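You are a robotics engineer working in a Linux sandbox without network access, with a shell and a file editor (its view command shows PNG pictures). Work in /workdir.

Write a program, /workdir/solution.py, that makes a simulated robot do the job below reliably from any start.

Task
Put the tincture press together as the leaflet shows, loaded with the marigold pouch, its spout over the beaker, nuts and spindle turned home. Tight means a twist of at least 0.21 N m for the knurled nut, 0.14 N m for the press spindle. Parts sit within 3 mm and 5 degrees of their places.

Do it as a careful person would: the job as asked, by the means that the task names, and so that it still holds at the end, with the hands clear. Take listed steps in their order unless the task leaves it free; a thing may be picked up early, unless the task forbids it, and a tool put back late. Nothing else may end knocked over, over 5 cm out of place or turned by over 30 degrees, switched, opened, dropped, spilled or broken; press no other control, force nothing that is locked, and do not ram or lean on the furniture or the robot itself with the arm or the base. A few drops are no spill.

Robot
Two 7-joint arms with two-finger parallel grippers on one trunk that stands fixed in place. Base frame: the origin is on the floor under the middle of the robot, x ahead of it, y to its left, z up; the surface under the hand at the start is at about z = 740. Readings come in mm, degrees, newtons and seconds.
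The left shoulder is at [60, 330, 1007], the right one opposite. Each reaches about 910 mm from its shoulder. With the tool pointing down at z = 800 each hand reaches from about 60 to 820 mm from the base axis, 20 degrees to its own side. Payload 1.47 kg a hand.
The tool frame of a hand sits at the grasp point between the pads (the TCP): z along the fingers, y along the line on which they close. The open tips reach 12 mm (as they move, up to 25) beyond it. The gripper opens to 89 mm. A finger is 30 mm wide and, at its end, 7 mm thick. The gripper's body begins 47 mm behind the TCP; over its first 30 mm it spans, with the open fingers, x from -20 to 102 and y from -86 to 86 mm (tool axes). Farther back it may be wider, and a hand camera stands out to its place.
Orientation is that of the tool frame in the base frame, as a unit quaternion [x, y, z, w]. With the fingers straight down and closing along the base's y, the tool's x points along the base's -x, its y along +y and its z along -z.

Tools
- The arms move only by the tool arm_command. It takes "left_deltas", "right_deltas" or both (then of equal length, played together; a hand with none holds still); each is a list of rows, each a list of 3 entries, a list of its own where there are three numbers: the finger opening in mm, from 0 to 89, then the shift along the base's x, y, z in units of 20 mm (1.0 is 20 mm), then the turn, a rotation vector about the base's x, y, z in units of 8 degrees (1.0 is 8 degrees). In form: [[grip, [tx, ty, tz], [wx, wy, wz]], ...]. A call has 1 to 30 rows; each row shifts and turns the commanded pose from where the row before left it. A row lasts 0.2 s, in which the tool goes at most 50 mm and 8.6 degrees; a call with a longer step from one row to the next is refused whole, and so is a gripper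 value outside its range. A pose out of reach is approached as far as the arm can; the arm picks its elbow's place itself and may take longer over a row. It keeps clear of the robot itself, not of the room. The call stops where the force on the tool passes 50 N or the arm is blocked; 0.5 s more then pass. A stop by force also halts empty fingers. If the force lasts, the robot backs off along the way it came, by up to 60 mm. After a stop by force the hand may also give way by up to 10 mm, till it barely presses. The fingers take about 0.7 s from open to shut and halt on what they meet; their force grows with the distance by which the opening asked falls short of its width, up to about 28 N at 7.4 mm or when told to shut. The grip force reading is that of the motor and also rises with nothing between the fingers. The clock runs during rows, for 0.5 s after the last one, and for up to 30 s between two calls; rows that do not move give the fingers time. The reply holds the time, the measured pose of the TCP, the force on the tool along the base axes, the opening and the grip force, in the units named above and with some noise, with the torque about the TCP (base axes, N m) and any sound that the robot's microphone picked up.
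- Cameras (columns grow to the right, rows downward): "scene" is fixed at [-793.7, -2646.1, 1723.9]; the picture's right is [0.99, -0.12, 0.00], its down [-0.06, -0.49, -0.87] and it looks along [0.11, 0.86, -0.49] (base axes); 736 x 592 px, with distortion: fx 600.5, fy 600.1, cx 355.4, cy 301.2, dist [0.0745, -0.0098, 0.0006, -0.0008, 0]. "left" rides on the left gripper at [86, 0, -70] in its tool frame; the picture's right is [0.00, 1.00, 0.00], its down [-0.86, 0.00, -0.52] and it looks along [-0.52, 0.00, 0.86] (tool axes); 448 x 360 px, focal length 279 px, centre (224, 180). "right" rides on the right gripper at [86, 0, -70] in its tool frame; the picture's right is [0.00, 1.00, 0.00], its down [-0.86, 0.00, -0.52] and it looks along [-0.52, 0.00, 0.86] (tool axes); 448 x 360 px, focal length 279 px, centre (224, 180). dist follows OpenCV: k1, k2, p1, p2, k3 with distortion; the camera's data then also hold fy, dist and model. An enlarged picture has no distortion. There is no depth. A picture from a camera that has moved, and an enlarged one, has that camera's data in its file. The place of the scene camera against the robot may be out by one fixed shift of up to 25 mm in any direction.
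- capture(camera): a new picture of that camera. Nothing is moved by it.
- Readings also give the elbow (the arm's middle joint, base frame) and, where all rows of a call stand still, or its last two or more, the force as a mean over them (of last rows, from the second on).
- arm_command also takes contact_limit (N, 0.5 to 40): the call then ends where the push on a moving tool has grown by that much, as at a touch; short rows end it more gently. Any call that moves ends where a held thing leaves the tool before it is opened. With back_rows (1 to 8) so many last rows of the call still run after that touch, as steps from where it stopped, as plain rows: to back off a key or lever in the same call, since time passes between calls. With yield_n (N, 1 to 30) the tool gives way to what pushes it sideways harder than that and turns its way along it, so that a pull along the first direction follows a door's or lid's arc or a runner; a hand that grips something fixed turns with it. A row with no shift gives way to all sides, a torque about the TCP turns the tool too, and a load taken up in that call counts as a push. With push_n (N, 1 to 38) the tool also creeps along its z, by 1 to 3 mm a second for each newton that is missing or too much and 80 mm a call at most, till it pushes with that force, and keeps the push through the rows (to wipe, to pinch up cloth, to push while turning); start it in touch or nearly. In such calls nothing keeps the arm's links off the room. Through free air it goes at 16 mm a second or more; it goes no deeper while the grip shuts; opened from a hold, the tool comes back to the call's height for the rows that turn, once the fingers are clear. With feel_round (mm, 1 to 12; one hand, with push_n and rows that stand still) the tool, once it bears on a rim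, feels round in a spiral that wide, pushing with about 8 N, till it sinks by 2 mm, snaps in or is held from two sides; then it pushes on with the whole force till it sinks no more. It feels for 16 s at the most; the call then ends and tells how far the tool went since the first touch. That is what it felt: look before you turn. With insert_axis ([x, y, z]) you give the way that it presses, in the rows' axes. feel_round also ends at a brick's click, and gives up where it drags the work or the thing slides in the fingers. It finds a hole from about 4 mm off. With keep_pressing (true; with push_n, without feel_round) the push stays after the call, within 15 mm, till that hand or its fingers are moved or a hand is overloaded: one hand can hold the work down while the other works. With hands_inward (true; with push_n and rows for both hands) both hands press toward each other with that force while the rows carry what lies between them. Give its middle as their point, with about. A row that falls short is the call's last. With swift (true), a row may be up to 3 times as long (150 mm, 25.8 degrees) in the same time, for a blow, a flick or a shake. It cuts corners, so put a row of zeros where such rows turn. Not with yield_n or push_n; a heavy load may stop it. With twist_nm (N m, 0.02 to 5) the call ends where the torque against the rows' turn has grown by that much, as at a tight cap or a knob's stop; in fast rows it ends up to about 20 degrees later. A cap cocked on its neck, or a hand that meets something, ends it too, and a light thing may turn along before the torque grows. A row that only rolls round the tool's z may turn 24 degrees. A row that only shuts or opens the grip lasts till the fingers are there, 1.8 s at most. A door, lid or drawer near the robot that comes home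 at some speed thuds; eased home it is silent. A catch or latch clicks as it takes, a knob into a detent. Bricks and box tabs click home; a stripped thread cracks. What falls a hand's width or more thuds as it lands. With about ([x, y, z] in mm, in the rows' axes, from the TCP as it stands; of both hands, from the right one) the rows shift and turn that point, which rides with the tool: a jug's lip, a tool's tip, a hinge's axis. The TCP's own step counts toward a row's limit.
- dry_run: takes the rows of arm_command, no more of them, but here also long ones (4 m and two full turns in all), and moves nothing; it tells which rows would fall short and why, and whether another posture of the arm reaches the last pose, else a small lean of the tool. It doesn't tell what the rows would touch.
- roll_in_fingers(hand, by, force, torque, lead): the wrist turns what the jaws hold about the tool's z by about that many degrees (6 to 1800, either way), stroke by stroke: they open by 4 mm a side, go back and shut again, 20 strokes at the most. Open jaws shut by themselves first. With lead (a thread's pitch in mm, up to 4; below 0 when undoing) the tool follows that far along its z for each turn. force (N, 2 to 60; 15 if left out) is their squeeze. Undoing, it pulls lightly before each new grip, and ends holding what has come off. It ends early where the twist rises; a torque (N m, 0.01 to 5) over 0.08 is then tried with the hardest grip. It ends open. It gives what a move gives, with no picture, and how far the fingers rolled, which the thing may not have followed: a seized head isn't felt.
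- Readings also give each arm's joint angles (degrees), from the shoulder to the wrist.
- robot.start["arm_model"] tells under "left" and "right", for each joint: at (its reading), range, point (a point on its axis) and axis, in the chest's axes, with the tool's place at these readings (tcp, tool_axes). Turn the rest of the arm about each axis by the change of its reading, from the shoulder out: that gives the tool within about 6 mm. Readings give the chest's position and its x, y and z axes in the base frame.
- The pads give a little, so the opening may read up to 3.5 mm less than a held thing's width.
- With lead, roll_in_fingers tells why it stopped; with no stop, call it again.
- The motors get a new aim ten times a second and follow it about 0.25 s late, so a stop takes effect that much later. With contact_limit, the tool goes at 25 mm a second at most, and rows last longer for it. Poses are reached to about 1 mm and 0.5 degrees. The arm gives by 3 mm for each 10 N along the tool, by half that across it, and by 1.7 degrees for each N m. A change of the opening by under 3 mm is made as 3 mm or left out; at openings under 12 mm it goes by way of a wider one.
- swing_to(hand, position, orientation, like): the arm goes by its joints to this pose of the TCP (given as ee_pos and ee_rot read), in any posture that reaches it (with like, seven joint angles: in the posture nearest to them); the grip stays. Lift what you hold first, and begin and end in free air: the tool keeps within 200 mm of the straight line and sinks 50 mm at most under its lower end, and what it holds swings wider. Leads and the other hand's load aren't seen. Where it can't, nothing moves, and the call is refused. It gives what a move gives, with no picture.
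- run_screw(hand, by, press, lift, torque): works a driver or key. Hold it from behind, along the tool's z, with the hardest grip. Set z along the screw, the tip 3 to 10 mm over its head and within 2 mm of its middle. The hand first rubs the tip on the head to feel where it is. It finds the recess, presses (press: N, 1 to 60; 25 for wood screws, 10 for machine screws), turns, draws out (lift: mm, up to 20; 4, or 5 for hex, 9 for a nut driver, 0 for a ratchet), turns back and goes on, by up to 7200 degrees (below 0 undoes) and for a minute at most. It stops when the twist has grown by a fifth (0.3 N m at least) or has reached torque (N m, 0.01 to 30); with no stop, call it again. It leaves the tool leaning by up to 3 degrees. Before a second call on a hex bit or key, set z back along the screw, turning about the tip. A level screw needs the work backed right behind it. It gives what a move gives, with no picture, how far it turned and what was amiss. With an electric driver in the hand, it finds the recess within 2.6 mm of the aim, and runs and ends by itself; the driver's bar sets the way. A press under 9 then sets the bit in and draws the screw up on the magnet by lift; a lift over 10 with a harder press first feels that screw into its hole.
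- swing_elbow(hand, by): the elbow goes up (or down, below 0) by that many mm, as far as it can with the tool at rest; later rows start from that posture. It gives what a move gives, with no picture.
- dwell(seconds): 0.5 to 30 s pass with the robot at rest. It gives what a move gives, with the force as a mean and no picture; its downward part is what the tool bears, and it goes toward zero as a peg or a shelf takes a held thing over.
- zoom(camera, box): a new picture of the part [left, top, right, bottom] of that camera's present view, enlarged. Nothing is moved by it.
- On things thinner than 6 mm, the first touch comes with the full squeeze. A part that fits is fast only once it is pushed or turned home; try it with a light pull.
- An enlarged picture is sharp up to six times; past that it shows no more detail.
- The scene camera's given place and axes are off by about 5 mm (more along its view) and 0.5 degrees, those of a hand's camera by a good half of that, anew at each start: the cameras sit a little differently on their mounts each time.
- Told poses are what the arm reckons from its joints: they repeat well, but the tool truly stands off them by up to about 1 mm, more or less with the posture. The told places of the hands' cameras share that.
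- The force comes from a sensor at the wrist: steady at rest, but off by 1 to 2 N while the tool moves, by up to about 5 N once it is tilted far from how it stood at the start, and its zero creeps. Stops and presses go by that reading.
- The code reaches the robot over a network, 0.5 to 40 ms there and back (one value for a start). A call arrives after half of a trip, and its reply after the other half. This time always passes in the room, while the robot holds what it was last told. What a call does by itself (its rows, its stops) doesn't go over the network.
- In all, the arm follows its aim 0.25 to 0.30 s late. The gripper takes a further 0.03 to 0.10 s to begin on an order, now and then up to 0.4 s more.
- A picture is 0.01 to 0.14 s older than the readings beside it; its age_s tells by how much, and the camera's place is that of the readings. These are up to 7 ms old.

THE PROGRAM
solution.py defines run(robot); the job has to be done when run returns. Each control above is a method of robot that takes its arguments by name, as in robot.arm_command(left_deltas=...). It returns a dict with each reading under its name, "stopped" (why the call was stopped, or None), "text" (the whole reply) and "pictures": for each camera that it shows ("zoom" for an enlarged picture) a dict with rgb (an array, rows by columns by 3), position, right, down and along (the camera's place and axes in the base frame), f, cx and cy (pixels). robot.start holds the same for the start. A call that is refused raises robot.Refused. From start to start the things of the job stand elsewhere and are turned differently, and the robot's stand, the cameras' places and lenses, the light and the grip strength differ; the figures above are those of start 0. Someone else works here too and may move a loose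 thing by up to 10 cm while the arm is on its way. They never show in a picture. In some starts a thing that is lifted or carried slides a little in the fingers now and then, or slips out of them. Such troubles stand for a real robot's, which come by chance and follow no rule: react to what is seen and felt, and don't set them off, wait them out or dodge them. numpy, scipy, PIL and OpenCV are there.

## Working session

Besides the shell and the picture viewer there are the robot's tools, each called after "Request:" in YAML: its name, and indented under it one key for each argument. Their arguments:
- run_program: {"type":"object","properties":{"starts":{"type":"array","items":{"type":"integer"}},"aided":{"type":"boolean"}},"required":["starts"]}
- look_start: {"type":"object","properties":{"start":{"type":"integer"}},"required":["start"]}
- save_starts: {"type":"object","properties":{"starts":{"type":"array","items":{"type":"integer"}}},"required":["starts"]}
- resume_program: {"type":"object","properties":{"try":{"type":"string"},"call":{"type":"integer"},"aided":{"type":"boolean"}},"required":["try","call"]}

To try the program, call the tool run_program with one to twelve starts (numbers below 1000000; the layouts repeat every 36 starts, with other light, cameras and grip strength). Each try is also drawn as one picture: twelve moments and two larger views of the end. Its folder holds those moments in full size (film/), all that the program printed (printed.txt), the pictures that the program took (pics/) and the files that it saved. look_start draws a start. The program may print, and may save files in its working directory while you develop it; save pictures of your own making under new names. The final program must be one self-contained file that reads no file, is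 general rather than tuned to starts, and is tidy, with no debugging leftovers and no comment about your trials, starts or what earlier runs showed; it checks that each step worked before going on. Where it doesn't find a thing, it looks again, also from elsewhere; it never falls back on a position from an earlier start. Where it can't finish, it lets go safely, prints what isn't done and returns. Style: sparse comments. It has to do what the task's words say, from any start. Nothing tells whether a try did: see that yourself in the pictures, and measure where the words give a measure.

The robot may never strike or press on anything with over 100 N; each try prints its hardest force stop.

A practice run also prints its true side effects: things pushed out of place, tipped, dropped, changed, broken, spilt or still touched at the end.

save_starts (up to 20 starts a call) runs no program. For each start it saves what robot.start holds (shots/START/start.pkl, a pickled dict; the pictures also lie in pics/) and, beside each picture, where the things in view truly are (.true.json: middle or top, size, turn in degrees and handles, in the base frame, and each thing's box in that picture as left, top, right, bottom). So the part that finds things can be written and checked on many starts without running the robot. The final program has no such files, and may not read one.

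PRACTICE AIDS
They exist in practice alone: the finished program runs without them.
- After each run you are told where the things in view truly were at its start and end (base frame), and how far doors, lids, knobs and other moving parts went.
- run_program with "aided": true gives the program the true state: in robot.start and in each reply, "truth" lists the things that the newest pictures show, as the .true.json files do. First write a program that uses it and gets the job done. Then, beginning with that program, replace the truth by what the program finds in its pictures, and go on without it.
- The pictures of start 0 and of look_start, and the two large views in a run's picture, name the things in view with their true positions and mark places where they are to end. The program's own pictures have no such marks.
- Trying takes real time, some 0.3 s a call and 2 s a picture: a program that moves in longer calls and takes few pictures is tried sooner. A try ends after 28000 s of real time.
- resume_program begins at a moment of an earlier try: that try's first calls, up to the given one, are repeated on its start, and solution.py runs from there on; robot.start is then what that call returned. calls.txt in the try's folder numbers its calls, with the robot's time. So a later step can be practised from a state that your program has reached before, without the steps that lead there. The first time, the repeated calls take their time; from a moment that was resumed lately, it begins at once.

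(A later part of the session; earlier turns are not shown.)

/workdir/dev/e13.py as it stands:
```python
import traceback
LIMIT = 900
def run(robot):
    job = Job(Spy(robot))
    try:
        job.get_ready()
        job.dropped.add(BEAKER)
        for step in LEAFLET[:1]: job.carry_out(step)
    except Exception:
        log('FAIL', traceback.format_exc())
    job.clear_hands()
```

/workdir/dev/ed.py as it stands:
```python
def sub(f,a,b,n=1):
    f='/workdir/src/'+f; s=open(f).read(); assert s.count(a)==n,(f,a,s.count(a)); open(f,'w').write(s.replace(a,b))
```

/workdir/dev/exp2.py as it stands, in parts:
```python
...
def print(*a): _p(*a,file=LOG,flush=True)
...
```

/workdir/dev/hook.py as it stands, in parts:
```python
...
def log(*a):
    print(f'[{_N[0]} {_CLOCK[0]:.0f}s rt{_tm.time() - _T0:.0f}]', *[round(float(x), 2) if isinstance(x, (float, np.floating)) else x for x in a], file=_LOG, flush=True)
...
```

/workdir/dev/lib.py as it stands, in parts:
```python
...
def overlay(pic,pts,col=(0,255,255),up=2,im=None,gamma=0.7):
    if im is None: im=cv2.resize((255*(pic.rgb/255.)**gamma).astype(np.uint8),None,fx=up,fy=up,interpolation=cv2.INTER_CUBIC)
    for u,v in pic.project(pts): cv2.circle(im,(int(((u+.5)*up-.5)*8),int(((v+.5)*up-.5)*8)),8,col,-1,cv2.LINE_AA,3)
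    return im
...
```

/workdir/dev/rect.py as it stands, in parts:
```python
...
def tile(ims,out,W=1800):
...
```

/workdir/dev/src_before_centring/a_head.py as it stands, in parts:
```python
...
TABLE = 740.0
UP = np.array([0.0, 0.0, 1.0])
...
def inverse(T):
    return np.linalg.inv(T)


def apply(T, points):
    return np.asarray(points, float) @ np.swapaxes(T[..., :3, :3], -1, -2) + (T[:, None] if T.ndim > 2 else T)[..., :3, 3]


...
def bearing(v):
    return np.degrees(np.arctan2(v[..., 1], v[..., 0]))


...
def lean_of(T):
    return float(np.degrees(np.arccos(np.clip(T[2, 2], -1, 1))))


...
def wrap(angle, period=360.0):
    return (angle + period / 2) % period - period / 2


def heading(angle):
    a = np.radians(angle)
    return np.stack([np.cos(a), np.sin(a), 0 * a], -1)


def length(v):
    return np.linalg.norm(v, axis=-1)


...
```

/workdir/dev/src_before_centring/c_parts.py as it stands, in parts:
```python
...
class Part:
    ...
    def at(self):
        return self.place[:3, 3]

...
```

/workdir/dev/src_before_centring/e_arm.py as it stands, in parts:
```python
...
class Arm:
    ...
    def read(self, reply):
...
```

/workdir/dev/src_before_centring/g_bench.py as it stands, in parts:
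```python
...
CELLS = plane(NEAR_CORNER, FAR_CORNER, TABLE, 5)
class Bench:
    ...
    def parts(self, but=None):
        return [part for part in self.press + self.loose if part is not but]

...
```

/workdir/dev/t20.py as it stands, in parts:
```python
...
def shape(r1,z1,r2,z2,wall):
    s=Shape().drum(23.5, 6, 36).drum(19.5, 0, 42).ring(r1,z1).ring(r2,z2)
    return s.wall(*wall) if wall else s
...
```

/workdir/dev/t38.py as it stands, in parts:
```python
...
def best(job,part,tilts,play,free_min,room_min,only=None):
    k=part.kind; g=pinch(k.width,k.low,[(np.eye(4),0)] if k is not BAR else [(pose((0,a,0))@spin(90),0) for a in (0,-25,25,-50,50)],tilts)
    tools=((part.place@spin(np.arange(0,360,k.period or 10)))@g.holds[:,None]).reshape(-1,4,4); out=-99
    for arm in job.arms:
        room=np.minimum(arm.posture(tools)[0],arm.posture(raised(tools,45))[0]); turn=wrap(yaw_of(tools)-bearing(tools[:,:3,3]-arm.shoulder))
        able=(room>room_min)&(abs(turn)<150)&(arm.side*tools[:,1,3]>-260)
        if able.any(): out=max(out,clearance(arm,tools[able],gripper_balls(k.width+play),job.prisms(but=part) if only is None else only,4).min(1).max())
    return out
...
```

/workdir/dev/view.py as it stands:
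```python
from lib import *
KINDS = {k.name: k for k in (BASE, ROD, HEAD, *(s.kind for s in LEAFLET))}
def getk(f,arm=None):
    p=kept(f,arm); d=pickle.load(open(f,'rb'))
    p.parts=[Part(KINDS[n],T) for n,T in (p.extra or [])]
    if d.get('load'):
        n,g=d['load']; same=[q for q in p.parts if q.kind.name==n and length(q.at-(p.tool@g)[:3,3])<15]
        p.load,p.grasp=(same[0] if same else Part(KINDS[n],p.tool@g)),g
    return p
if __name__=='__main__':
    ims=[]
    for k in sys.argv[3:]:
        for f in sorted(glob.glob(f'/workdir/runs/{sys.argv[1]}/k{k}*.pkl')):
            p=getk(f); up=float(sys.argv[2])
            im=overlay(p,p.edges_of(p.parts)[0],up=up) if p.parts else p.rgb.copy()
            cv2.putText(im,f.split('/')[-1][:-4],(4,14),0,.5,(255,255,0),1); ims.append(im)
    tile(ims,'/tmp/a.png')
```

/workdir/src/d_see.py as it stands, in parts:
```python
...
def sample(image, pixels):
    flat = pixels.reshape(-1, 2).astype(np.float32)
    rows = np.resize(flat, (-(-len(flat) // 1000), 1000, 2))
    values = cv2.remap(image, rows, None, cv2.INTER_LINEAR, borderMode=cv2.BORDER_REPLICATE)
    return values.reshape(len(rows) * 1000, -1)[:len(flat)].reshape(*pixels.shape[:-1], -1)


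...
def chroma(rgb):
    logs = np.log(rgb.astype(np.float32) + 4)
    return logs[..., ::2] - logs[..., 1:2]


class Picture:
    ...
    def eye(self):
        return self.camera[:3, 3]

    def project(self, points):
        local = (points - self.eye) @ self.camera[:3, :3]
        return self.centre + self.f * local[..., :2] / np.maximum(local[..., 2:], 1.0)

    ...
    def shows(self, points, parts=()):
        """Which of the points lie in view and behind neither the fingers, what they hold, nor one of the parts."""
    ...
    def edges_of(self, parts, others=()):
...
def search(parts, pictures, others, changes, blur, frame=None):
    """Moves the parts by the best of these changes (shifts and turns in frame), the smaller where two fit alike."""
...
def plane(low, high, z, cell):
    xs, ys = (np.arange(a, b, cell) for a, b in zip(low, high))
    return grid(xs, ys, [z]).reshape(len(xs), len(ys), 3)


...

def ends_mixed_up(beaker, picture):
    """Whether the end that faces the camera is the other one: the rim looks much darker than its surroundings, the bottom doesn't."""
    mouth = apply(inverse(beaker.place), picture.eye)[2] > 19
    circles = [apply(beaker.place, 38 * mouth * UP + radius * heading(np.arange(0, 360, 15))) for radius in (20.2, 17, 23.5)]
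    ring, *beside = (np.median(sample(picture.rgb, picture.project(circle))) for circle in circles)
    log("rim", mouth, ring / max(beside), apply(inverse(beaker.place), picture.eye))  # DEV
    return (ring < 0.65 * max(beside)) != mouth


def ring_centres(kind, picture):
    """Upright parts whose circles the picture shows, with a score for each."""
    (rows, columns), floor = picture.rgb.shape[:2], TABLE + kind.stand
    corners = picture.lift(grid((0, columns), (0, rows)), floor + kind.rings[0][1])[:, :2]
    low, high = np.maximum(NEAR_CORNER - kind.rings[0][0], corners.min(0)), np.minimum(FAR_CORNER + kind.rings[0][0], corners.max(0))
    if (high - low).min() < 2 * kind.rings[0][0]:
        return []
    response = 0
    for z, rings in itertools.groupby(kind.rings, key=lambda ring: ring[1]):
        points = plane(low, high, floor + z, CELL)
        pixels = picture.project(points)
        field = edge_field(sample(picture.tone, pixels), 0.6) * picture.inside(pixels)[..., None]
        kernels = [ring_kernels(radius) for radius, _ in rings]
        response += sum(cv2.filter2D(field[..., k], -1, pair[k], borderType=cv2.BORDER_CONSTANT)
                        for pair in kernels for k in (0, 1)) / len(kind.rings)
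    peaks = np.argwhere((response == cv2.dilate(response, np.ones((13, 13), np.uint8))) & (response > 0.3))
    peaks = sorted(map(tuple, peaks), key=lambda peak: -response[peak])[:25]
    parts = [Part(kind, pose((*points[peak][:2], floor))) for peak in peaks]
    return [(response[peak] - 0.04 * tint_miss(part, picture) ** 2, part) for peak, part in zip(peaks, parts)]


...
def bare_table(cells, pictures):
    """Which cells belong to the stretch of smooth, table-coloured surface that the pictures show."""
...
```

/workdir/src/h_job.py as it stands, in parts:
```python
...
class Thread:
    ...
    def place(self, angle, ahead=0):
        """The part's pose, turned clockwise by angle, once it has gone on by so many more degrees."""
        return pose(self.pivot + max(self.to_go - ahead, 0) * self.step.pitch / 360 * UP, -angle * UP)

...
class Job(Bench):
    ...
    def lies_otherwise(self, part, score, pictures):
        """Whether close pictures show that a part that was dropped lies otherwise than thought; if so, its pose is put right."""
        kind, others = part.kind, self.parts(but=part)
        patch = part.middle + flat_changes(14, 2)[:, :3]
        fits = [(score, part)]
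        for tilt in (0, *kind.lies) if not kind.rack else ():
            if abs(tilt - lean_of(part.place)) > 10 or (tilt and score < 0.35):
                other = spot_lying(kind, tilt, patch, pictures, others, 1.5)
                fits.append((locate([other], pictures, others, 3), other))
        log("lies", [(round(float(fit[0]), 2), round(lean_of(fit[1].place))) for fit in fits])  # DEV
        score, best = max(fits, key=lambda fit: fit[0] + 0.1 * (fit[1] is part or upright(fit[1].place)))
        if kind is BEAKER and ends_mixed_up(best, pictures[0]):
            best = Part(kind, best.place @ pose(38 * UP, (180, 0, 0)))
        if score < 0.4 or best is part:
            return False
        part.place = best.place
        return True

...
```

```bash
cd /workdir && grep -E "PLAN|rim|lies|TROUBLE|SURVEY|hover|LEFT|spotted beaker" runs/050_start38/log.txt | cut -c1-210 | head -30; tail -5 runs/050_start38/log.txt | cut -c1-200
```

```text
[105 581s rt71] spotted beaker 0.58 [579.9  -84.94 740.  ] 0.0 0.0
[105 581s rt71] SURVEY missing [] odd {'small beaker': ([580.0, -84.0, 759.0], 180, 123.0)}
[105 581s rt71] PLAN beaker direct 8.56 right 41.3 [40.  5.  0.] [0.1 5.  0. ] [579.9  -84.94 740.  ] [627.64 -29.96 755.15] 0.0 0.0
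[121 609s rt89] hover beaker 0.62 [0.46 1.05 0.  ] LYING err [0.4 0.1 0. ] tilt 180/0.0 yaw 123.0/0 centre [580.0, -84.0, 759.0]
[121 609s rt89] lies [(0.62, 0), (0.22, 90)]
[121 609s rt89] rim True 0.95 [ 76.53  -0.52 186.04]
[121 609s rt89] PLAN beaker RELAY 578.64 left 41.3 [30. 60.  0.] [ 30. -45.   0.] [580.36 -83.89 778.  ] [540.   140.   768.34] 180.0 75.0
[127 619s rt96] hover beaker 0.48 [-0.51 -0.02  0.  ] LYING err [-0.1  0.1  0. ] tilt 180/180.0 yaw 123.0/-50 centre [580.0, -84.0, 759.0]
[127 619s rt97] lies [(0.48, 180), (0.63, 0), (0.27, 90)]
[127 619s rt97] rim True 0.73 [-21.84 -16.42 199.93]
[127 619s rt97] PLAN beaker RELAY 578.61 left 41.3 [30. 60.  0.] [ 30. -45.   0.] [579.96 -83.75 778.  ] [540.   140.   768.34] 180.0 75.0
[133 630s rt104] hover beaker 0.48 [-0.4  -0.28  0.  ] LYING err [-0.4 -0.   0. ] tilt 180/180.0 yaw 123.0/-90 centre [580.0, -84.0, 759.0]
[133 630s rt105] lies [(0.48, 180), (0.65, 0), (0.27, 90)]
[133 630s rt105] rim True 0.76 [-22.1  -16.66 199.69]
[133 630s rt105] PLAN beaker RELAY 578.59 left 41.3 [30. 60.  0.] [ 30. -45.   0.] [579.43 -83.94 778.  ] [540.   140.   768.34] 180.0 75.0
[139 642s rt112] hover beaker 0.47 [0.49 0.14 0.  ] LYING err [-0.1  0.2  0. ] tilt 180/180.0 yaw 123.0/-90 centre [580.0, -84.0, 759.0]
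[139 642s rt113] lies [(0.47, 180), (0.58, 0), (0.26, 90)]
[139 642s rt113] rim True 0.77 [-23.16 -17.34 199.89]
[139 642s rt113] PLAN beaker RELAY 578.62 left 41.3 [30. 60.  0.] [ 30. -45.   0.] [580.15 -83.73 778.  ] [540.   140.   768.34] 180.0 75.0
[145 653s rt120] hover beaker 0.48 [-0.38 -0.52  0.  ] LYING err [-0.2 -0.3  0. ] tilt 180/180.0 yaw 123.0/-90 centre [580.0, -84.0, 759.0]
[145 653s rt120] lies [(0.48, 180), (0.64, 0), (0.27, 90)]
[145 653s rt120] rim True 0.78 [-22.31 -16.04 199.81]
[145 653s rt121] PLAN beaker RELAY 578.62 left 41.3 [30. 60.  0.] [ 30. -45.   0.] [579.78 -84.37 778.  ] [540.   140.   768.34] 180.0 75.0
[151 664s rt127] hover beaker 0.48 [-0.17  0.34  0.  ] LYING err [-0.4 -0.   0. ] tilt 180/180.0 yaw 123.0/-90 centre [580.0, -84.0, 759.0]
[151 664s rt128] lies [(0.48, 180), (0.65, 0), (0.27, 90)]
[151 664s rt128] rim True 0.78 [-22.36 -16.86 199.76]
[151 664s rt128] TROUBLE Lost('the beaker could not be taken') [array([571.3, -88.9, 832.4]), array([ 340.2, -410.2, 1129.5])] [([580.0, -84.0, 759.0], 180)]
[212 696s rt160] spotted beaker 0.59 [580.6 -84.7 740. ] 0.0 0.0
[212 696s rt160] SURVEY missing [] odd {'small beaker': ([580.0, -84.0, 759.0], 180, 123.0)}
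[212 696s rt160] PLAN beaker direct 8.6 right 41.3 [40.  5.  0.] [0.02 5.   0.  ] [580.6 -84.7 740. ] [628.5  -29.75 755.15] 0.0 0.0
    return action(step)
  File "solution.py", line 1732, in fit
    raise Lost(f"the {step.kind.name} could not be taken")
<run_path>.Lost: the beaker could not be taken
```

```bash
cd /workdir/dev && python - <<'EOF'
from ed import sub
sub('h_job.py','''        if score < 0.4 or best is part:
''','''        if score < 0.4 or length(best.at - part.at) < 5:
''')
EOF
cd .. && dev/build.sh dev/e13.py
```

```text
1972 solution.py
```

Request:
resume_program:
  try: "045_start38"
  call: 547
  aided: true

```text
start 38: the program ran to its end; ended at 1355 s after 896 calls; force stops 0; side effects: none; picture: runs/051_start38/film.png
truly, at the start (base frame, mm): small beaker middle [502.0, -93.0, 759.0], turned 104.0 degrees; juice pan middle [574.0, 269.0, 750.0], turned -14.0 degrees; drain plate middle [843.0, -86.0, 746.0], turned -37.0 degrees; press basket middle [522.0, 42.0, 771.0], turned -83.0 degrees; marigold pouch middle [769.0, 346.0, 761.0], turned -152.0 degrees; pressing plate middle [779.0, 201.0, 752.0], turned -157.0 degrees; spacer tube middle [738.0, -205.0, 804.0], turned -90.0 degrees; spacer tube middle [738.0, -260.0, 804.0], turned -90.0 degrees; crossbar middle [836.0, -251.0, 752.0], turned 108.0 degrees; handwheel middle [631.0, -268.0, 750.0], turned 105.0 degrees; knurled nut middle [760.0, -401.0, 748.0], turned 165.0 degrees; knurled nut middle [473.0, -231.0, 748.0], turned -130.0 degrees; press spindle middle [738.0, -330.0, 802.0], turned -90.0 degrees
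truly, at the end (base frame, mm): small beaker middle [517.0, 127.0, 761.0], turned 120.0 degrees; juice pan middle [574.0, 269.0, 750.0], turned -14.0 degrees; drain plate middle [843.0, -86.0, 746.0], turned -37.0 degrees; press basket middle [522.0, 42.0, 771.0], turned -83.0 degrees; marigold pouch middle [739.0, 284.0, 761.0], turned -152.0 degrees; pressing plate middle [779.0, 201.0, 752.0], turned -157.0 degrees; spacer tube middle [738.0, -205.0, 804.0], turned -90.0 degrees; spacer tube middle [738.0, -260.0, 804.0], turned -90.0 degrees; crossbar middle [836.0, -251.0, 752.0], turned 108.0 degrees; handwheel middle [631.0, -268.0, 750.0], turned 105.0 degrees; knurled nut middle [760.0, -401.0, 748.0], turned 165.0 degrees; knurled nut middle [473.0, -231.0, 748.0], turned -130.0 degrees; press spindle middle [738.0, -330.0, 802.0], turned -90.0 degrees
```

```bash
cd /workdir && grep -E "PLAN|rim|lies|TROUBLE|SURVEY|hover|LEFT|spotted beaker|low |load" runs/051_start38/log.txt | cut -c1-210 | head -40; tail -2 runs/051_start38/log.txt | cut -c1-200
```

```text
[105 581s rt63] spotted beaker 0.59 [580.3  -85.56 740.  ] 0.0 0.0
[105 581s rt63] SURVEY missing [] odd {'small beaker': ([580.0, -84.0, 759.0], 180, 123.0)}
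[105 581s rt63] PLAN beaker direct 8.57 right 41.3 [40.  5.  0.] [0.06 5.   0.  ] [580.3  -85.56 740.  ] [627.78 -29.98 754.98] 0.0 0.0
[121 609s rt79] hover beaker 0.62 [0.36 1.83 0.  ] LYING err [0.7 0.3 0. ] tilt 180/0.0 yaw 123.0/0 centre [580.0, -84.0, 759.0]
[121 609s rt80] lies [(0.62, 0), (0.22, 90)]
[121 609s rt80] rim True 0.95 [ 76.48  -1.54 186.02]
[121 609s rt80] PLAN beaker RELAY 578.68 left 41.3 [30. 60.  0.] [ 30. -45.   0.] [580.66 -83.73 778.  ] [540.   140.   768.34] 180.0 75.0
[127 620s rt86] hover beaker 0.47 [-0.63 -0.02  0.  ] LYING err [0.  0.3 0. ] tilt 180/180.0 yaw 123.0/-50 centre [580.0, -84.0, 759.0]
[127 620s rt87] lies [(0.47, 180), (0.65, 0), (0.28, 90)]
[127 620s rt87] rim True 0.78 [-22.54 -16.15 199.38]
[130 625s rt90] low 0.44 [-0.37  0.    0.  ] LYING err [-0.3  0.3  0. ] tilt 180/180.0 yaw 123.0/-50 centre [580.0, -84.0, 759.0]
[133 629s rt94] load beaker 0.46 0.47 0.48 [ 0.02  0.14  0.1  -0.01  0.05  0.  ] LYING err [ 0.4  0.2 -0.8] tilt 180/179.8 yaw 123.0/99 centre [580.0, -83.0, 804.0]
[136 634s rt101] load beaker 0.54 0.55 0.55 [-1.52 -0.29 -0.24 -0.    0.21 -0.  ] LYING err [-2.2 -1.1  0.2] tilt 75/75.1 yaw 119.0/-150 centre [525.0, 131.0, 833.0]
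[199 671s rt140] spotted beaker 0.52 [499.14 116.37 761.  ] 29.65 90.0
[199 671s rt140] SURVEY missing [] odd {'small beaker': ([517.0, 127.0, 761.0], 90, 120.0)}
[199 671s rt140] PLAN beaker RELAY 524.64 left 41.3 [ 29.65 -30.     0.  ] [ 0. 60.  0.] [499.14 116.37 761.  ] [ 580.   -140.    748.45] 90.0 0.0
[205 682s rt147] hover beaker 0.6 [0.65 0.32 0.  ] LYING err [-0.8 -0.8  0. ] tilt 90/90.0 yaw 120.0/30 centre [517.0, 127.0, 761.0]
[205 682s rt147] lies [(0.6, 90), (0.19, 0)]
[205 682s rt147] rim True 0.88 [-94.26  -3.17 131.96]
[205 682s rt148] PLAN beaker RELAY 535.47 left 41.3 [-149.98   10.      0.  ] [ 0. 70.  0.] [532.69 135.7  761.  ] [ 540.   -180.    752.94] 90.0 30.0
[211 692s rt155] hover beaker 0.57 [0.92 0.34 0.  ] LYING err [ 0.1 -0.3  0. ] tilt 90/90.0 yaw 120.0/-150 centre [517.0, 127.0, 761.0]
[211 692s rt155] lies [(0.57, 90), (0.33, 0)]
[211 692s rt155] rim True 0.73 [-159.54   -2.91   94.09]
[211 692s rt155] PLAN beaker RELAY 524.54 left 41.3 [ 29.62 -30.     0.  ] [ 0. 60.  0.] [500.58 117.26 761.  ] [ 580.   -140.    748.45] 90.0 0.0
[216 701s rt162] hover beaker 0.6 [-0.79 -0.23  0.  ] LYING err [-0.6 -0.8  0. ] tilt 90/90.0 yaw 120.0/29 centre [517.0, 127.0, 761.0]
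[216 701s rt162] lies [(0.6, 90), (0.22, 0)]
[216 701s rt162] rim True 0.89 [-94.21  -1.76 133.51]
[216 701s rt162] PLAN beaker RELAY 536.21 left 41.3 [-150.99   10.      0.  ] [-0. 70.  0.] [533.02 135.46 761.  ] [ 540.   -180.    752.94] 90.0 30.0
[221 710s rt168] hover beaker 0.57 [0.67 0.52 0.  ] LYING err [ 0.1 -0.4  0. ] tilt 90/90.0 yaw 120.0/-151 centre [517.0, 127.0, 761.0]
[221 710s rt168] lies [(0.57, 90), (0.33, 0)]
[221 710s rt168] rim True 0.75 [-159.87   -4.17   94.02]
[221 710s rt168] TROUBLE Lost('the beaker could not be taken') [array([513.1, 124.8, 838. ]), array([ 339.7, -410.5, 1129.8])] [([517.0, 127.0, 761.0], 90)]
[281 738s rt201] PLAN beaker RELAY 524.6 left 41.3 [ 29.44 -30.     0.  ] [ 0. 60. -0.] [500.83 117.3  761.  ] [ 580.   -140.    748.45] 90.0 0.0
[287 746s rt206] hover beaker 0.61 [-1.13 -0.37  0.  ] LYING err [-0.7 -0.8  0. ] tilt 90/90.0 yaw 120.0/29 centre [517.0, 127.0, 761.0]
[287 746s rt206] lies [(0.61, 90), (0.23, 0)]
[287 746s rt206] rim True 0.81 [-95.5   -2.83 133.53]
[287 746s rt207] PLAN beaker RELAY 537.06 left 41.3 [-150.78   10.     -0.  ] [-0. 70.  0.] [532.86 135.48 761.  ] [ 540.   -180.    752.94] 90.0 30.0
[293 757s rt215] hover beaker 0.58 [1.02 0.38 0.  ] LYING err [ 0.3 -0.5  0. ] tilt 90/90.0 yaw 120.0/-151 centre [517.0, 127.0, 761.0]
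[293 757s rt215] lies [(0.58, 90), (0.33, 0)]
[293 757s rt215] rim True 0.74 [-160.54   -3.34   94.46]
<run_path>.Lost: the beaker could not be taken
```

```bash
cd /workdir/dev && python - <<'EOF'
from view import *
ims=[]
for r,n in (('051',205),('051',211),('049',1604),('049',1684)):
    f=glob.glob(f'/workdir/runs/{r}_start38/k*_{n}_hover.pkl')[0]
    p=getk(f); im=p.rgb.copy(); cv2.putText(im,str(n),(4,14),0,.5,(255,255,0),1); ims.append(im)
    if n==211: ims.append(overlay(p,p.edges_of(p.parts)[0],up=1))
tile(ims,'/tmp/a.png')
EOF
```

```text
(no output)
```

View /tmp/a.png

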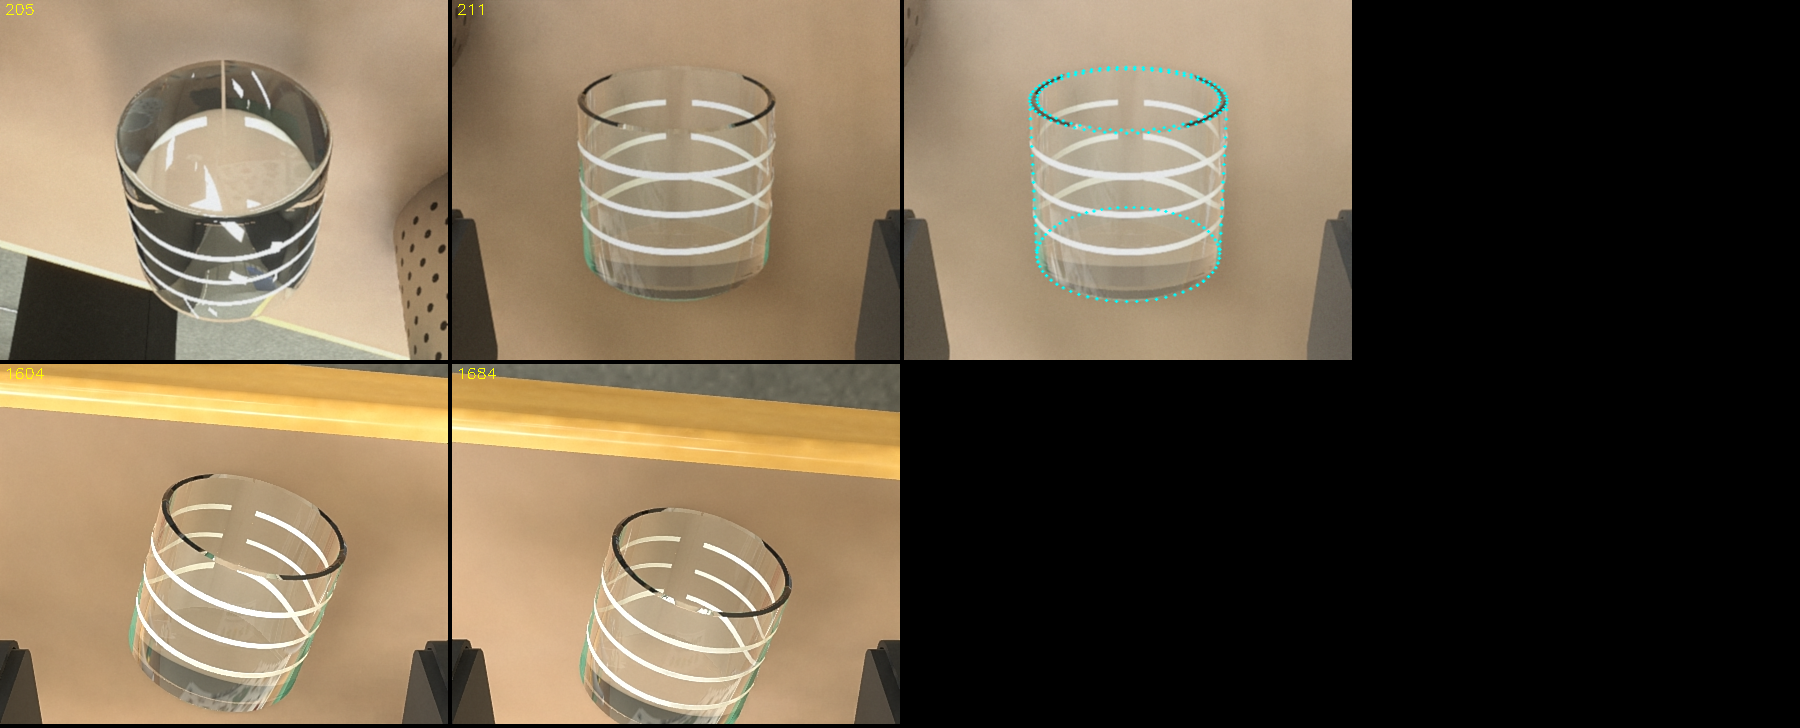

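```bash
cd /workdir/dev && cat > t41.py <<'EOF'
from view import *
import re,collections
R=collections.defaultdict(list)
for f in sorted(glob.glob('/workdir/runs/0[345]*/log.txt')):
    for l in open(f):
        if 'hover beaker' in l:
            n=l[1:].split()[0]; g=glob.glob(f'{f[:-8]}/k*_{n}_hover.pkl')
            if not g or float(l.split()[5])<0.4: continue
            try: p=getk(g[0])
            except Exception as e: continue
            b=p.parts[0]; m=re.search(r'tilt (\d+)/(\S+)',l)
            if not m: continue
            t=int(m[1]); eye=apply(inverse(b.place),p.eye); first=eye[2]>19
            if abs(abs(t-90)-abs(lean_of(b.place)-90))>20 or (t<20 and abs(b.at[2]-740)>3 and abs(b.at[2]-778)>3): continue
            if t<20: cls='mouth up'
            elif t>160: cls='bottom up'
            else:
                yaw=float(re.search(r'yaw (\S+)/',l)[1]); right=abs(wrap(bearing(b.place[:3,2])-yaw-90))<90
                cls='mouth side' if right==first else 'bottom side'
            out=[]
            for arcs in (np.arange(0,360,15), bearing(eye)+np.r_[np.arange(60,121,5),-np.arange(60,121,5)]):
                v=[sample(p.rgb,p.project(apply(b.place,38*first*UP+r*heading(arcs)))) for r in (17,20.2,23.5)]
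                out.append(np.median(v[1])/max(np.median(v[0]),np.median(v[2])))
            R[cls].append(out)
for c,v in R.items():
    v=np.array(v); print(c,len(v)); print('  all ',np.percentile(v[:,0],[0,10,50,90,100])); print('  side',np.percentile(v[:,1],[0,10,50,90,100]))
EOF
python t41.py
```

```text
mouth up 71
  all  [0.32 0.34 0.41 0.46 0.48]
  side [0.32 0.34 0.4  0.44 0.55]
bottom up 76
  all  [0.71 0.74 0.76 0.92 0.96]
  side [0.67 0.68 0.7  0.83 0.88]
bottom side 30
  all  [0.81 0.83 0.88 1.   1.03]
  side [0.62 0.63 0.69 0.87 0.89]
mouth side 25
  all  [0.31 0.7  0.74 0.75 0.76]
  side [0.25 0.39 0.4  0.41 0.42]
```

```bash
cd /workdir/dev && python - <<'EOF'
s=open('t41.py').read()
a=s.index('            for arcs in'); b=s.index('            R[cls]')
s=s[:a]+'''            v=[sample(p.rgb,p.project(apply(b.place,38*first*UP+r*heading(np.arange(0,360,5))))).mean(1) for r in (17,20.2,23.5)]
            for q in (20,30):
                out.append(np.percentile(v[1],q)/max(np.median(v[0]),np.median(v[2])))
                out.append(np.percentile(v[1]/np.minimum(v[0],v[2]),q))
'''+s[b:]
s=s[:s.index('    v=np.array(v); print')]+"    v=np.array(v); print(c,len(v)); [print('  ',k,np.percentile(v[:,k],[0,10,50,90,100])) for k in range(4)]\n"
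open('t42.py','w').write(s)
EOF
python t42.py
```

```text
mouth up 71
   0 [0.28 0.31 0.36 0.41 0.44]
   1 [0.3  0.31 0.38 0.42 0.44]
   2 [0.3  0.32 0.38 0.43 0.45]
   3 [0.31 0.33 0.4  0.44 0.49]
bottom up 76
   0 [0.6  0.61 0.64 0.68 0.73]
   1 [0.64 0.67 0.72 1.03 1.07]
   2 [0.6  0.63 0.68 0.73 0.77]
   3 [0.65 0.7  0.75 1.11 1.14]
bottom side 30
   0 [0.67 0.68 0.71 0.77 0.86]
   1 [0.91 0.95 1.04 1.1  1.12]
   2 [0.69 0.7  0.73 0.8  0.9 ]
   3 [0.95 0.98 1.1  1.16 1.25]
mouth side 25
   0 [0.26 0.31 0.32 0.33 0.34]
   1 [0.25 0.33 0.34 0.35 0.36]
   2 [0.28 0.37 0.39 0.4  0.4 ]
   3 [0.28 0.38 0.4  0.42 0.43]
```

```bash
cd /workdir/dev && python - <<'EOF'
s=open('/workdir/src/d_see.py').read()
a=s.index('def ends_mixed_up'); b=s.index('def ring_centres')
s=s[:a]+'''def ends_mixed_up(beaker, picture):
    """Whether the end that faces the camera is the other one: only the rim is much darker than what lies on both sides of it."""
    along = apply(inverse(beaker.place), picture.eye)[2] - 19
    circles = [apply(beaker.place, 38 * (along > 0) * UP + radius * heading(np.arange(0, 360, 5))) for radius in (17, 20.2, 23.5)]
    inner, ring, outer = (sample(picture.rgb, picture.project(circle)).mean(1) + 1 for circle in circles)
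    log("rim", along, np.percentile(ring / np.minimum(inner, outer), 20))  # DEV
    return abs(along) > 50 and (np.percentile(ring / np.minimum(inner, outer), 20) < 0.54) != (along > 0)


'''+s[b:]
open('/workdir/src/d_see.py','w').write(s)
EOF
cd .. && dev/build.sh dev/e13.py
```

```text
1972 solution.py
```

Request:
resume_program:
  try: "045_start38"
  call: 547
  aided: true

```text
start 38: the program ran to its end; ended at 847 s after 515 calls; force stops 0; side effects: press beaker broken; picture: runs/052_start38/film.png
truly, at the start (base frame, mm): small beaker middle [502.0, -93.0, 759.0], turned 104.0 degrees; juice pan middle [574.0, 269.0, 750.0], turned -14.0 degrees; drain plate middle [843.0, -86.0, 746.0], turned -37.0 degrees; press basket middle [522.0, 42.0, 771.0], turned -83.0 degrees; marigold pouch middle [769.0, 346.0, 761.0], turned -152.0 degrees; pressing plate middle [779.0, 201.0, 752.0], turned -157.0 degrees; spacer tube middle [738.0, -205.0, 804.0], turned -90.0 degrees; spacer tube middle [738.0, -260.0, 804.0], turned -90.0 degrees; crossbar middle [836.0, -251.0, 752.0], turned 108.0 degrees; handwheel middle [631.0, -268.0, 750.0], turned 105.0 degrees; knurled nut middle [760.0, -401.0, 748.0], turned 165.0 degrees; knurled nut middle [473.0, -231.0, 748.0], turned -130.0 degrees; press spindle middle [738.0, -330.0, 802.0], turned -90.0 degrees
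truly, at the end (base frame, mm): small beaker middle [-7764.0, -1147.0, -59990.0], turned 48.0 degrees; juice pan middle [574.0, 269.0, 750.0], turned -14.0 degrees; drain plate middle [843.0, -86.0, 746.0], turned -37.0 degrees; press basket middle [522.0, 42.0, 771.0], turned -83.0 degrees; marigold pouch middle [739.0, 284.0, 761.0], turned -152.0 degrees; pressing plate middle [779.0, 201.0, 752.0], turned -157.0 degrees; spacer tube middle [738.0, -205.0, 804.0], turned -90.0 degrees; spacer tube middle [738.0, -260.0, 804.0], turned -90.0 degrees; crossbar middle [836.0, -251.0, 752.0], turned 108.0 degrees; handwheel middle [631.0, -268.0, 750.0], turned 105.0 degrees; knurled nut middle [760.0, -401.0, 748.0], turned 165.0 degrees; knurled nut middle [473.0, -231.0, 748.0], turned -130.0 degrees; press spindle middle [738.0, -330.0, 802.0], turned -90.0 degrees
```

```bash
cd /workdir && grep -vE "spotted [^b]" runs/052_start38/log.txt | cut -c1-230 | sed -n 4,50p
```

```text
[105 581s rt67] SURVEY missing [] odd {'small beaker': ([580.0, -84.0, 759.0], 180, 123.0)}
[105 581s rt68] PLAN beaker direct 8.57 right 41.3 [40.  5.  0.] [0.1 5.  0. ] [580.17 -84.28 740.  ] [627.99 -29.67 754.9 ] 0.0 0.0
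[112 598s rt76] frame 0.8 [ 0.59 -0.67  0.    0.    0.   -0.05]
[115 601s rt78] seat 0.77 [ 0.03  0.15 -0.07  0.    0.    0.  ] [628.62 -30.13 754.84] 0.0 ERR [32.9 -0.1  0.8] yaw 90.2 tilt 0/0.0 true [676. -30. 740.]
[121 610s rt83] hover beaker 0.63 [0.26 0.42 0.  ] LYING err [0.4 0.1 0. ] tilt 180/0.0 yaw 123.0/0 centre [580.0, -84.0, 759.0]
[121 610s rt84] lies [(0.63, 0), (0.23, 90)]
[121 610s rt84] rim 167.45 1.03
[121 610s rt84] PLAN beaker RELAY 575.27 left 41.3 [30. 60.  0.] [-30. -45.   0.] [580.43 -83.86 778.  ] [340.   220.   768.34] 180.0 75.0
[127 621s rt90] hover beaker 0.48 [-1.22 -0.4   0.  ] LYING err [-0.8 -0.3  0. ] tilt 180/180.0 yaw 123.0/-50 centre [580.0, -84.0, 759.0]
[127 621s rt91] lies [(0.48, 180), (0.65, 0), (0.28, 90)]
[127 621s rt91] rim 180.26 0.73
[130 626s rt94] low 0.43 [0.13 0.3  0.  ] LYING err [-0.7  0.   0. ] tilt 180/180.0 yaw 123.0/-50 centre [580.0, -84.0, 759.0]
[131 628s rt95] grip 42.1 18.2 [ 0.77 -0.01  0.43] grasp [-0.1   0.    0.36] y 0.12
[133 631s rt99] load beaker 0.38 0.45 0.45 [ 0.58 -0.01 -5.43  0.04 -0.26  0.  ] LYING err [ 0.1 -0.4 -0.7] tilt 180/179.7 yaw 123.0/71 centre [580.0, -83.0, 799.0]
[136 636s rt106] load beaker 0.42 0.43 0.39 [-0.07  0.11 -0.02 -0.01  0.33 -0.  ] LYING err [-1.2  0.4 -0.1] tilt 75/74.8 yaw 59.0/150 centre [325.0, 229.0, 833.0]
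[139 642s rt112] SOUND heard: crash
[199 673s rt141] SURVEY missing ['beaker'] odd {'small beaker': ([-7764.0, -1147.0, -59990.0], 58, 48.0)}
[260 705s rt171] SURVEY missing ['beaker'] odd {'small beaker': ([-7764.0, -1147.0, -59990.0], 58, 48.0)}
[320 733s rt199] SURVEY missing ['beaker'] odd {'small beaker': ([-7764.0, -1147.0, -59990.0], 58, 48.0)}
[320 733s rt199] TROUBLE Lost('no beaker was found') [array([ 340.2,  410. , 1130. ]), array([ 360.2, -389.8, 1129.4])] [([-7764.0, -1147.0, -59990.0], 58)]
[382 761s rt230] SURVEY missing ['beaker'] odd {'small beaker': ([-7764.0, -1147.0, -59990.0], 58, 48.0)}
[444 793s rt262] SURVEY missing ['beaker'] odd {'small beaker': ([-7764.0, -1147.0, -59990.0], 58, 48.0)}
[506 830s rt296] SURVEY missing ['beaker'] odd {'small beaker': ([-7764.0, -1147.0, -59990.0], 58, 48.0)}
[510 836s rt300] LEFT beaker 0.37 [0.49 0.77 0.   0.   0.   0.  ] LYING err [ 8393.1  1117.5 60763.9] tilt 58/0.0 yaw 48.0/0 centre [-7764.0, -1147.0, -59990.0]
```

View /workdir/runs/052_start38/film.png

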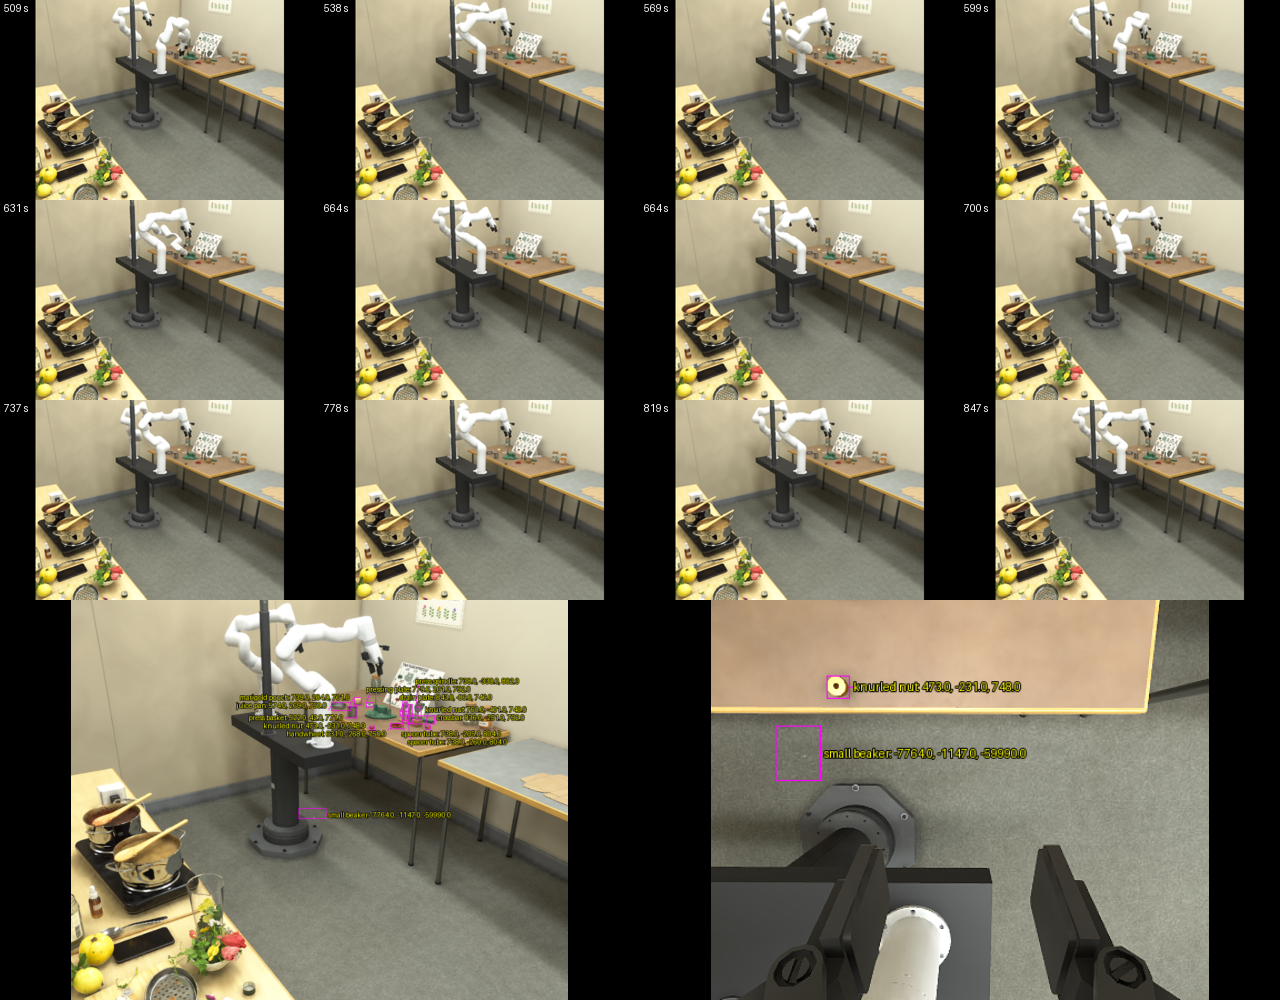

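```bash
cd /workdir/dev && cat > t43.py <<'EOF'
from view import *
import sys,re
def first_survey(d):
    fs=sorted(glob.glob(d+'/k*_survey.pkl'))[:8]
    return [getk(f) for f in fs]
ims=[]
for d in sys.argv[1:]:
    pics=first_survey('/workdir/runs/'+d)
    bare=bare_table(CELLS,pics)
    acc=np.zeros((*CELLS.shape[:2],3)); n=np.zeros(CELLS.shape[:2])
    for p in pics:
        ok=p.shows(CELLS.reshape(-1,3)).reshape(n.shape); acc+=sample(p.rgb,p.project(CELLS))*ok[...,None]; n+=ok
    im=(acc/np.maximum(n,1)[...,None]).astype(np.uint8)
    im=cv2.resize(im,None,fx=2,fy=2); m=cv2.resize(bare.astype(np.uint8),None,fx=2,fy=2,interpolation=0)
    im[cv2.morphologyEx(m,cv2.MORPH_GRADIENT,np.ones((2,2),np.uint8))>0]=(0,255,255)
    im=np.ascontiguousarray(im[::-1,::-1]); cv2.putText(im,d,(4,14),0,.5,(255,255,0),1); ims.append(im)
tile(ims,'/tmp/a.png')
EOF
python t43.py 052_start38 051_start38 045_start38 043_start24 043_start25 043_start26 045_start29 045_start30 045_start31
```

```text
(no output)
```

View /tmp/a.png

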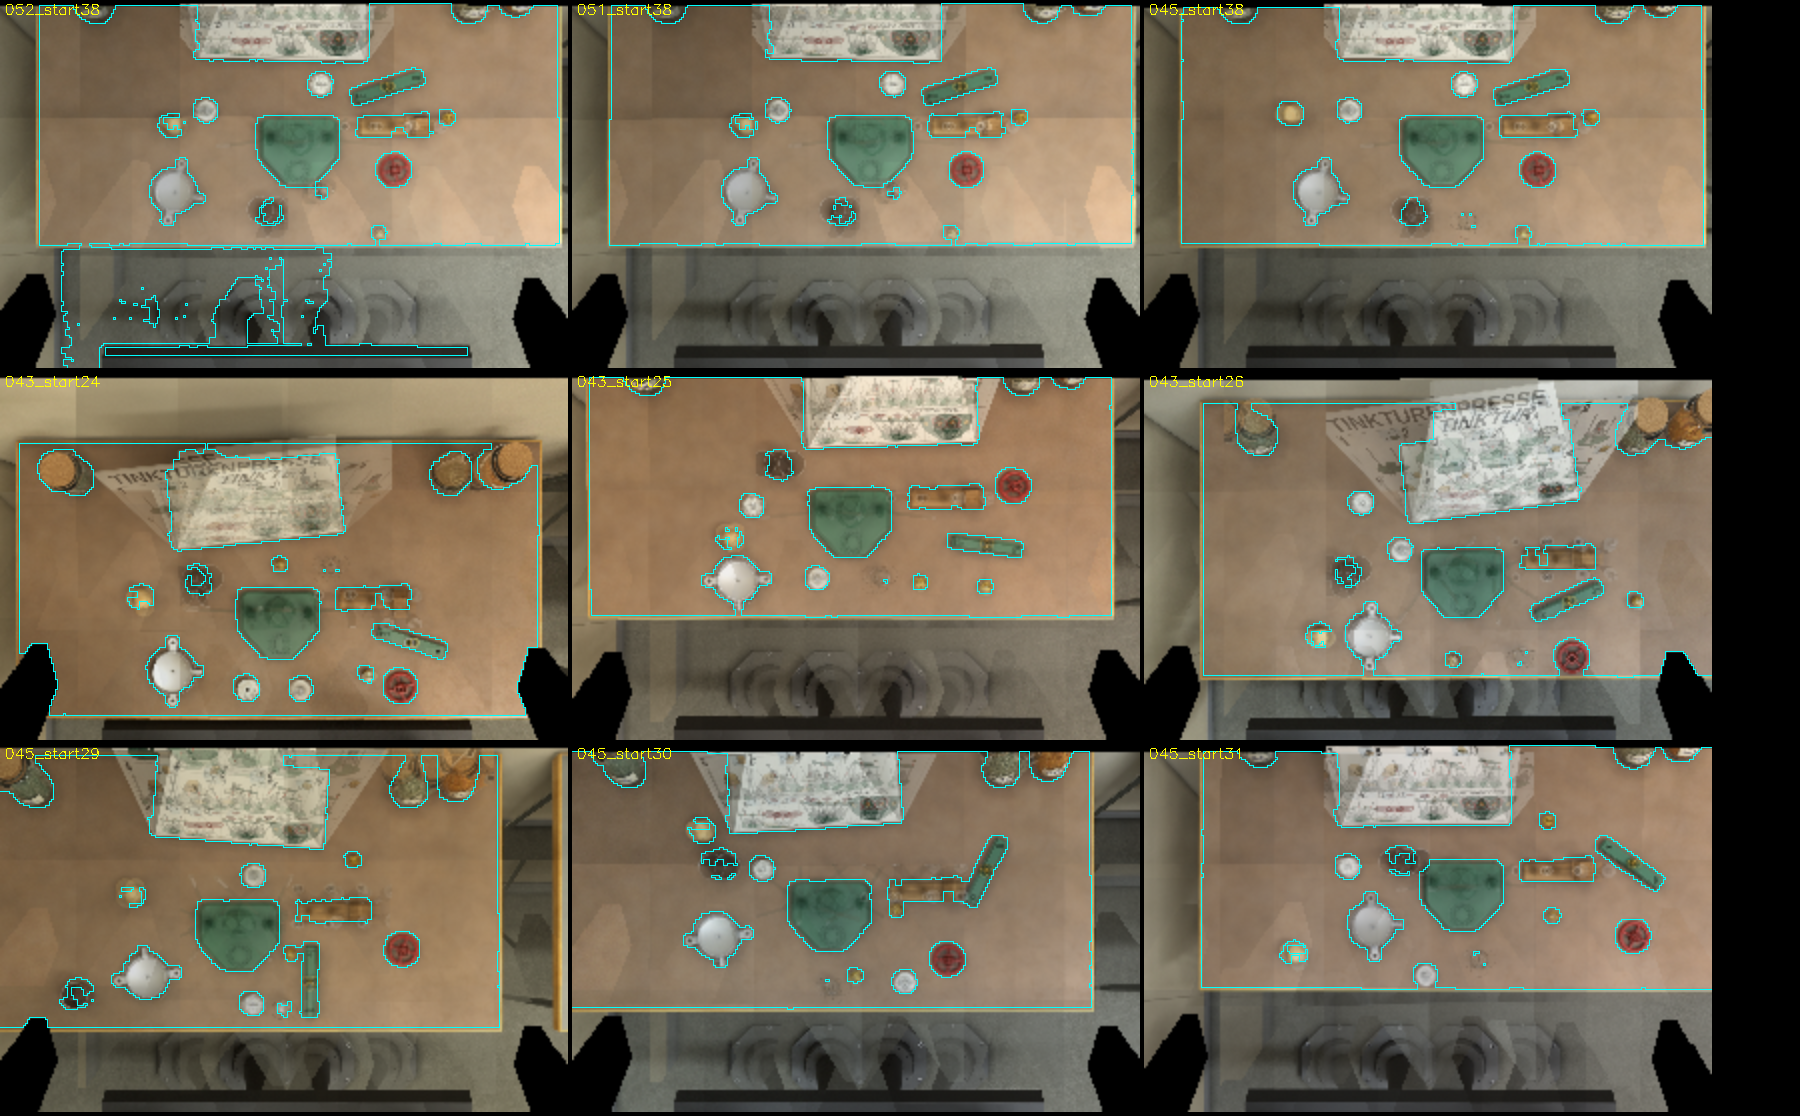

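```bash
cd /workdir/dev && python - <<'EOF'
from view import *
for d in ('052_start38','051_start38','043_start24','045_start29'):
    pics=[getk(f) for f in sorted(glob.glob(f'/workdir/runs/{d}/k*_survey.pkl'))[:8]]
    fl=plane((250,0),(400,450),TABLE,8).reshape(-1,3); tb=plane((480,-300),(700,300),TABLE,8).reshape(-1,3)
    print(d)
    for p in pics:
        out=[]
        for pts in (fl,tb):
            ok=p.shows(pts); out.append(np.median(chroma(sample(p.rgb,p.project(pts)))[ok],0) if ok.any() else None)
        print('  ',p.arm.hand,p.arm.table_tint,'floor',out[0],'table',out[1])
    if d[:3]=='052': tile([cv2.resize(p.rgb,None,fx=.5,fy=.5) for p in pics],'/tmp/a.png')
EOF
```

```text
052_start38
   left [ 0.14 -0.19] floor [ 0.   -0.11] table [ 0.15 -0.2 ]
   left [ 0.14 -0.19] floor None table [ 0.11 -0.16]
   left [ 0.14 -0.19] floor None table [ 0.13 -0.16]
   left [ 0.14 -0.19] floor [-0.01 -0.1 ] table [ 0.15 -0.21]
   right [ 0.16 -0.21] floor [ 0.02 -0.13] table [ 0.17 -0.22]
   right [ 0.16 -0.21] floor None table [ 0.15 -0.19]
   right [ 0.16 -0.21] floor None table [ 0.08 -0.19]
   right [ 0.16 -0.21] floor [ 0.03 -0.13] table [ 0.17 -0.23]
051_start38
   left [ 0.13 -0.18] floor [ 0.   -0.11] table [ 0.15 -0.2 ]
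   left [ 0.13 -0.18] floor None table [ 0.11 -0.16]
   left [ 0.13 -0.18] floor None table [ 0.13 -0.16]
   left [ 0.13 -0.18] floor [-0.01 -0.1 ] table [ 0.15 -0.21]
   right [ 0.16 -0.2 ] floor [ 0.02 -0.13] table [ 0.17 -0.22]
   right [ 0.16 -0.2 ] floor None table [ 0.15 -0.19]
   right [ 0.16 -0.2 ] floor None table [ 0.08 -0.19]
   right [ 0.16 -0.2 ] floor [ 0.03 -0.14] table [ 0.18 -0.22]
043_start24
   left [ 0.2  -0.29] floor [ 0.19 -0.28] table [ 0.23 -0.32]
   left [ 0.2  -0.29] floor None table [ 0.19 -0.27]
   left [ 0.2  -0.29] floor None table [ 0.17 -0.26]
   left [ 0.2  -0.29] floor [ 0.19 -0.27] table [ 0.22 -0.31]
   right [ 0.24 -0.33] floor [ 0.23 -0.33] table [ 0.26 -0.34]
   right [ 0.24 -0.33] floor None table [ 0.22 -0.3 ]
   right [ 0.24 -0.33] floor None table [ 0.23 -0.32]
   right [ 0.24 -0.33] floor [ 0.24 -0.35] table [ 0.26 -0.35]
045_start29
   left [ 0.17 -0.28] floor [ 0.08 -0.22] table [ 0.19 -0.3 ]
   left [ 0.17 -0.28] floor None table [ 0.16 -0.24]
   left [ 0.17 -0.28] floor None table [ 0.15 -0.23]
   left [ 0.17 -0.28] floor [ 0.07 -0.21] table [ 0.16 -0.3 ]
   right [ 0.2  -0.32] floor [ 0.09 -0.26] table [ 0.21 -0.33]
   right [ 0.2  -0.32] floor None table [ 0.19 -0.3 ]
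   right [ 0.2  -0.32] floor None table [ 0.2 -0.3]
   right [ 0.2  -0.32] floor [ 0.07 -0.24] table [ 0.23 -0.33]
```

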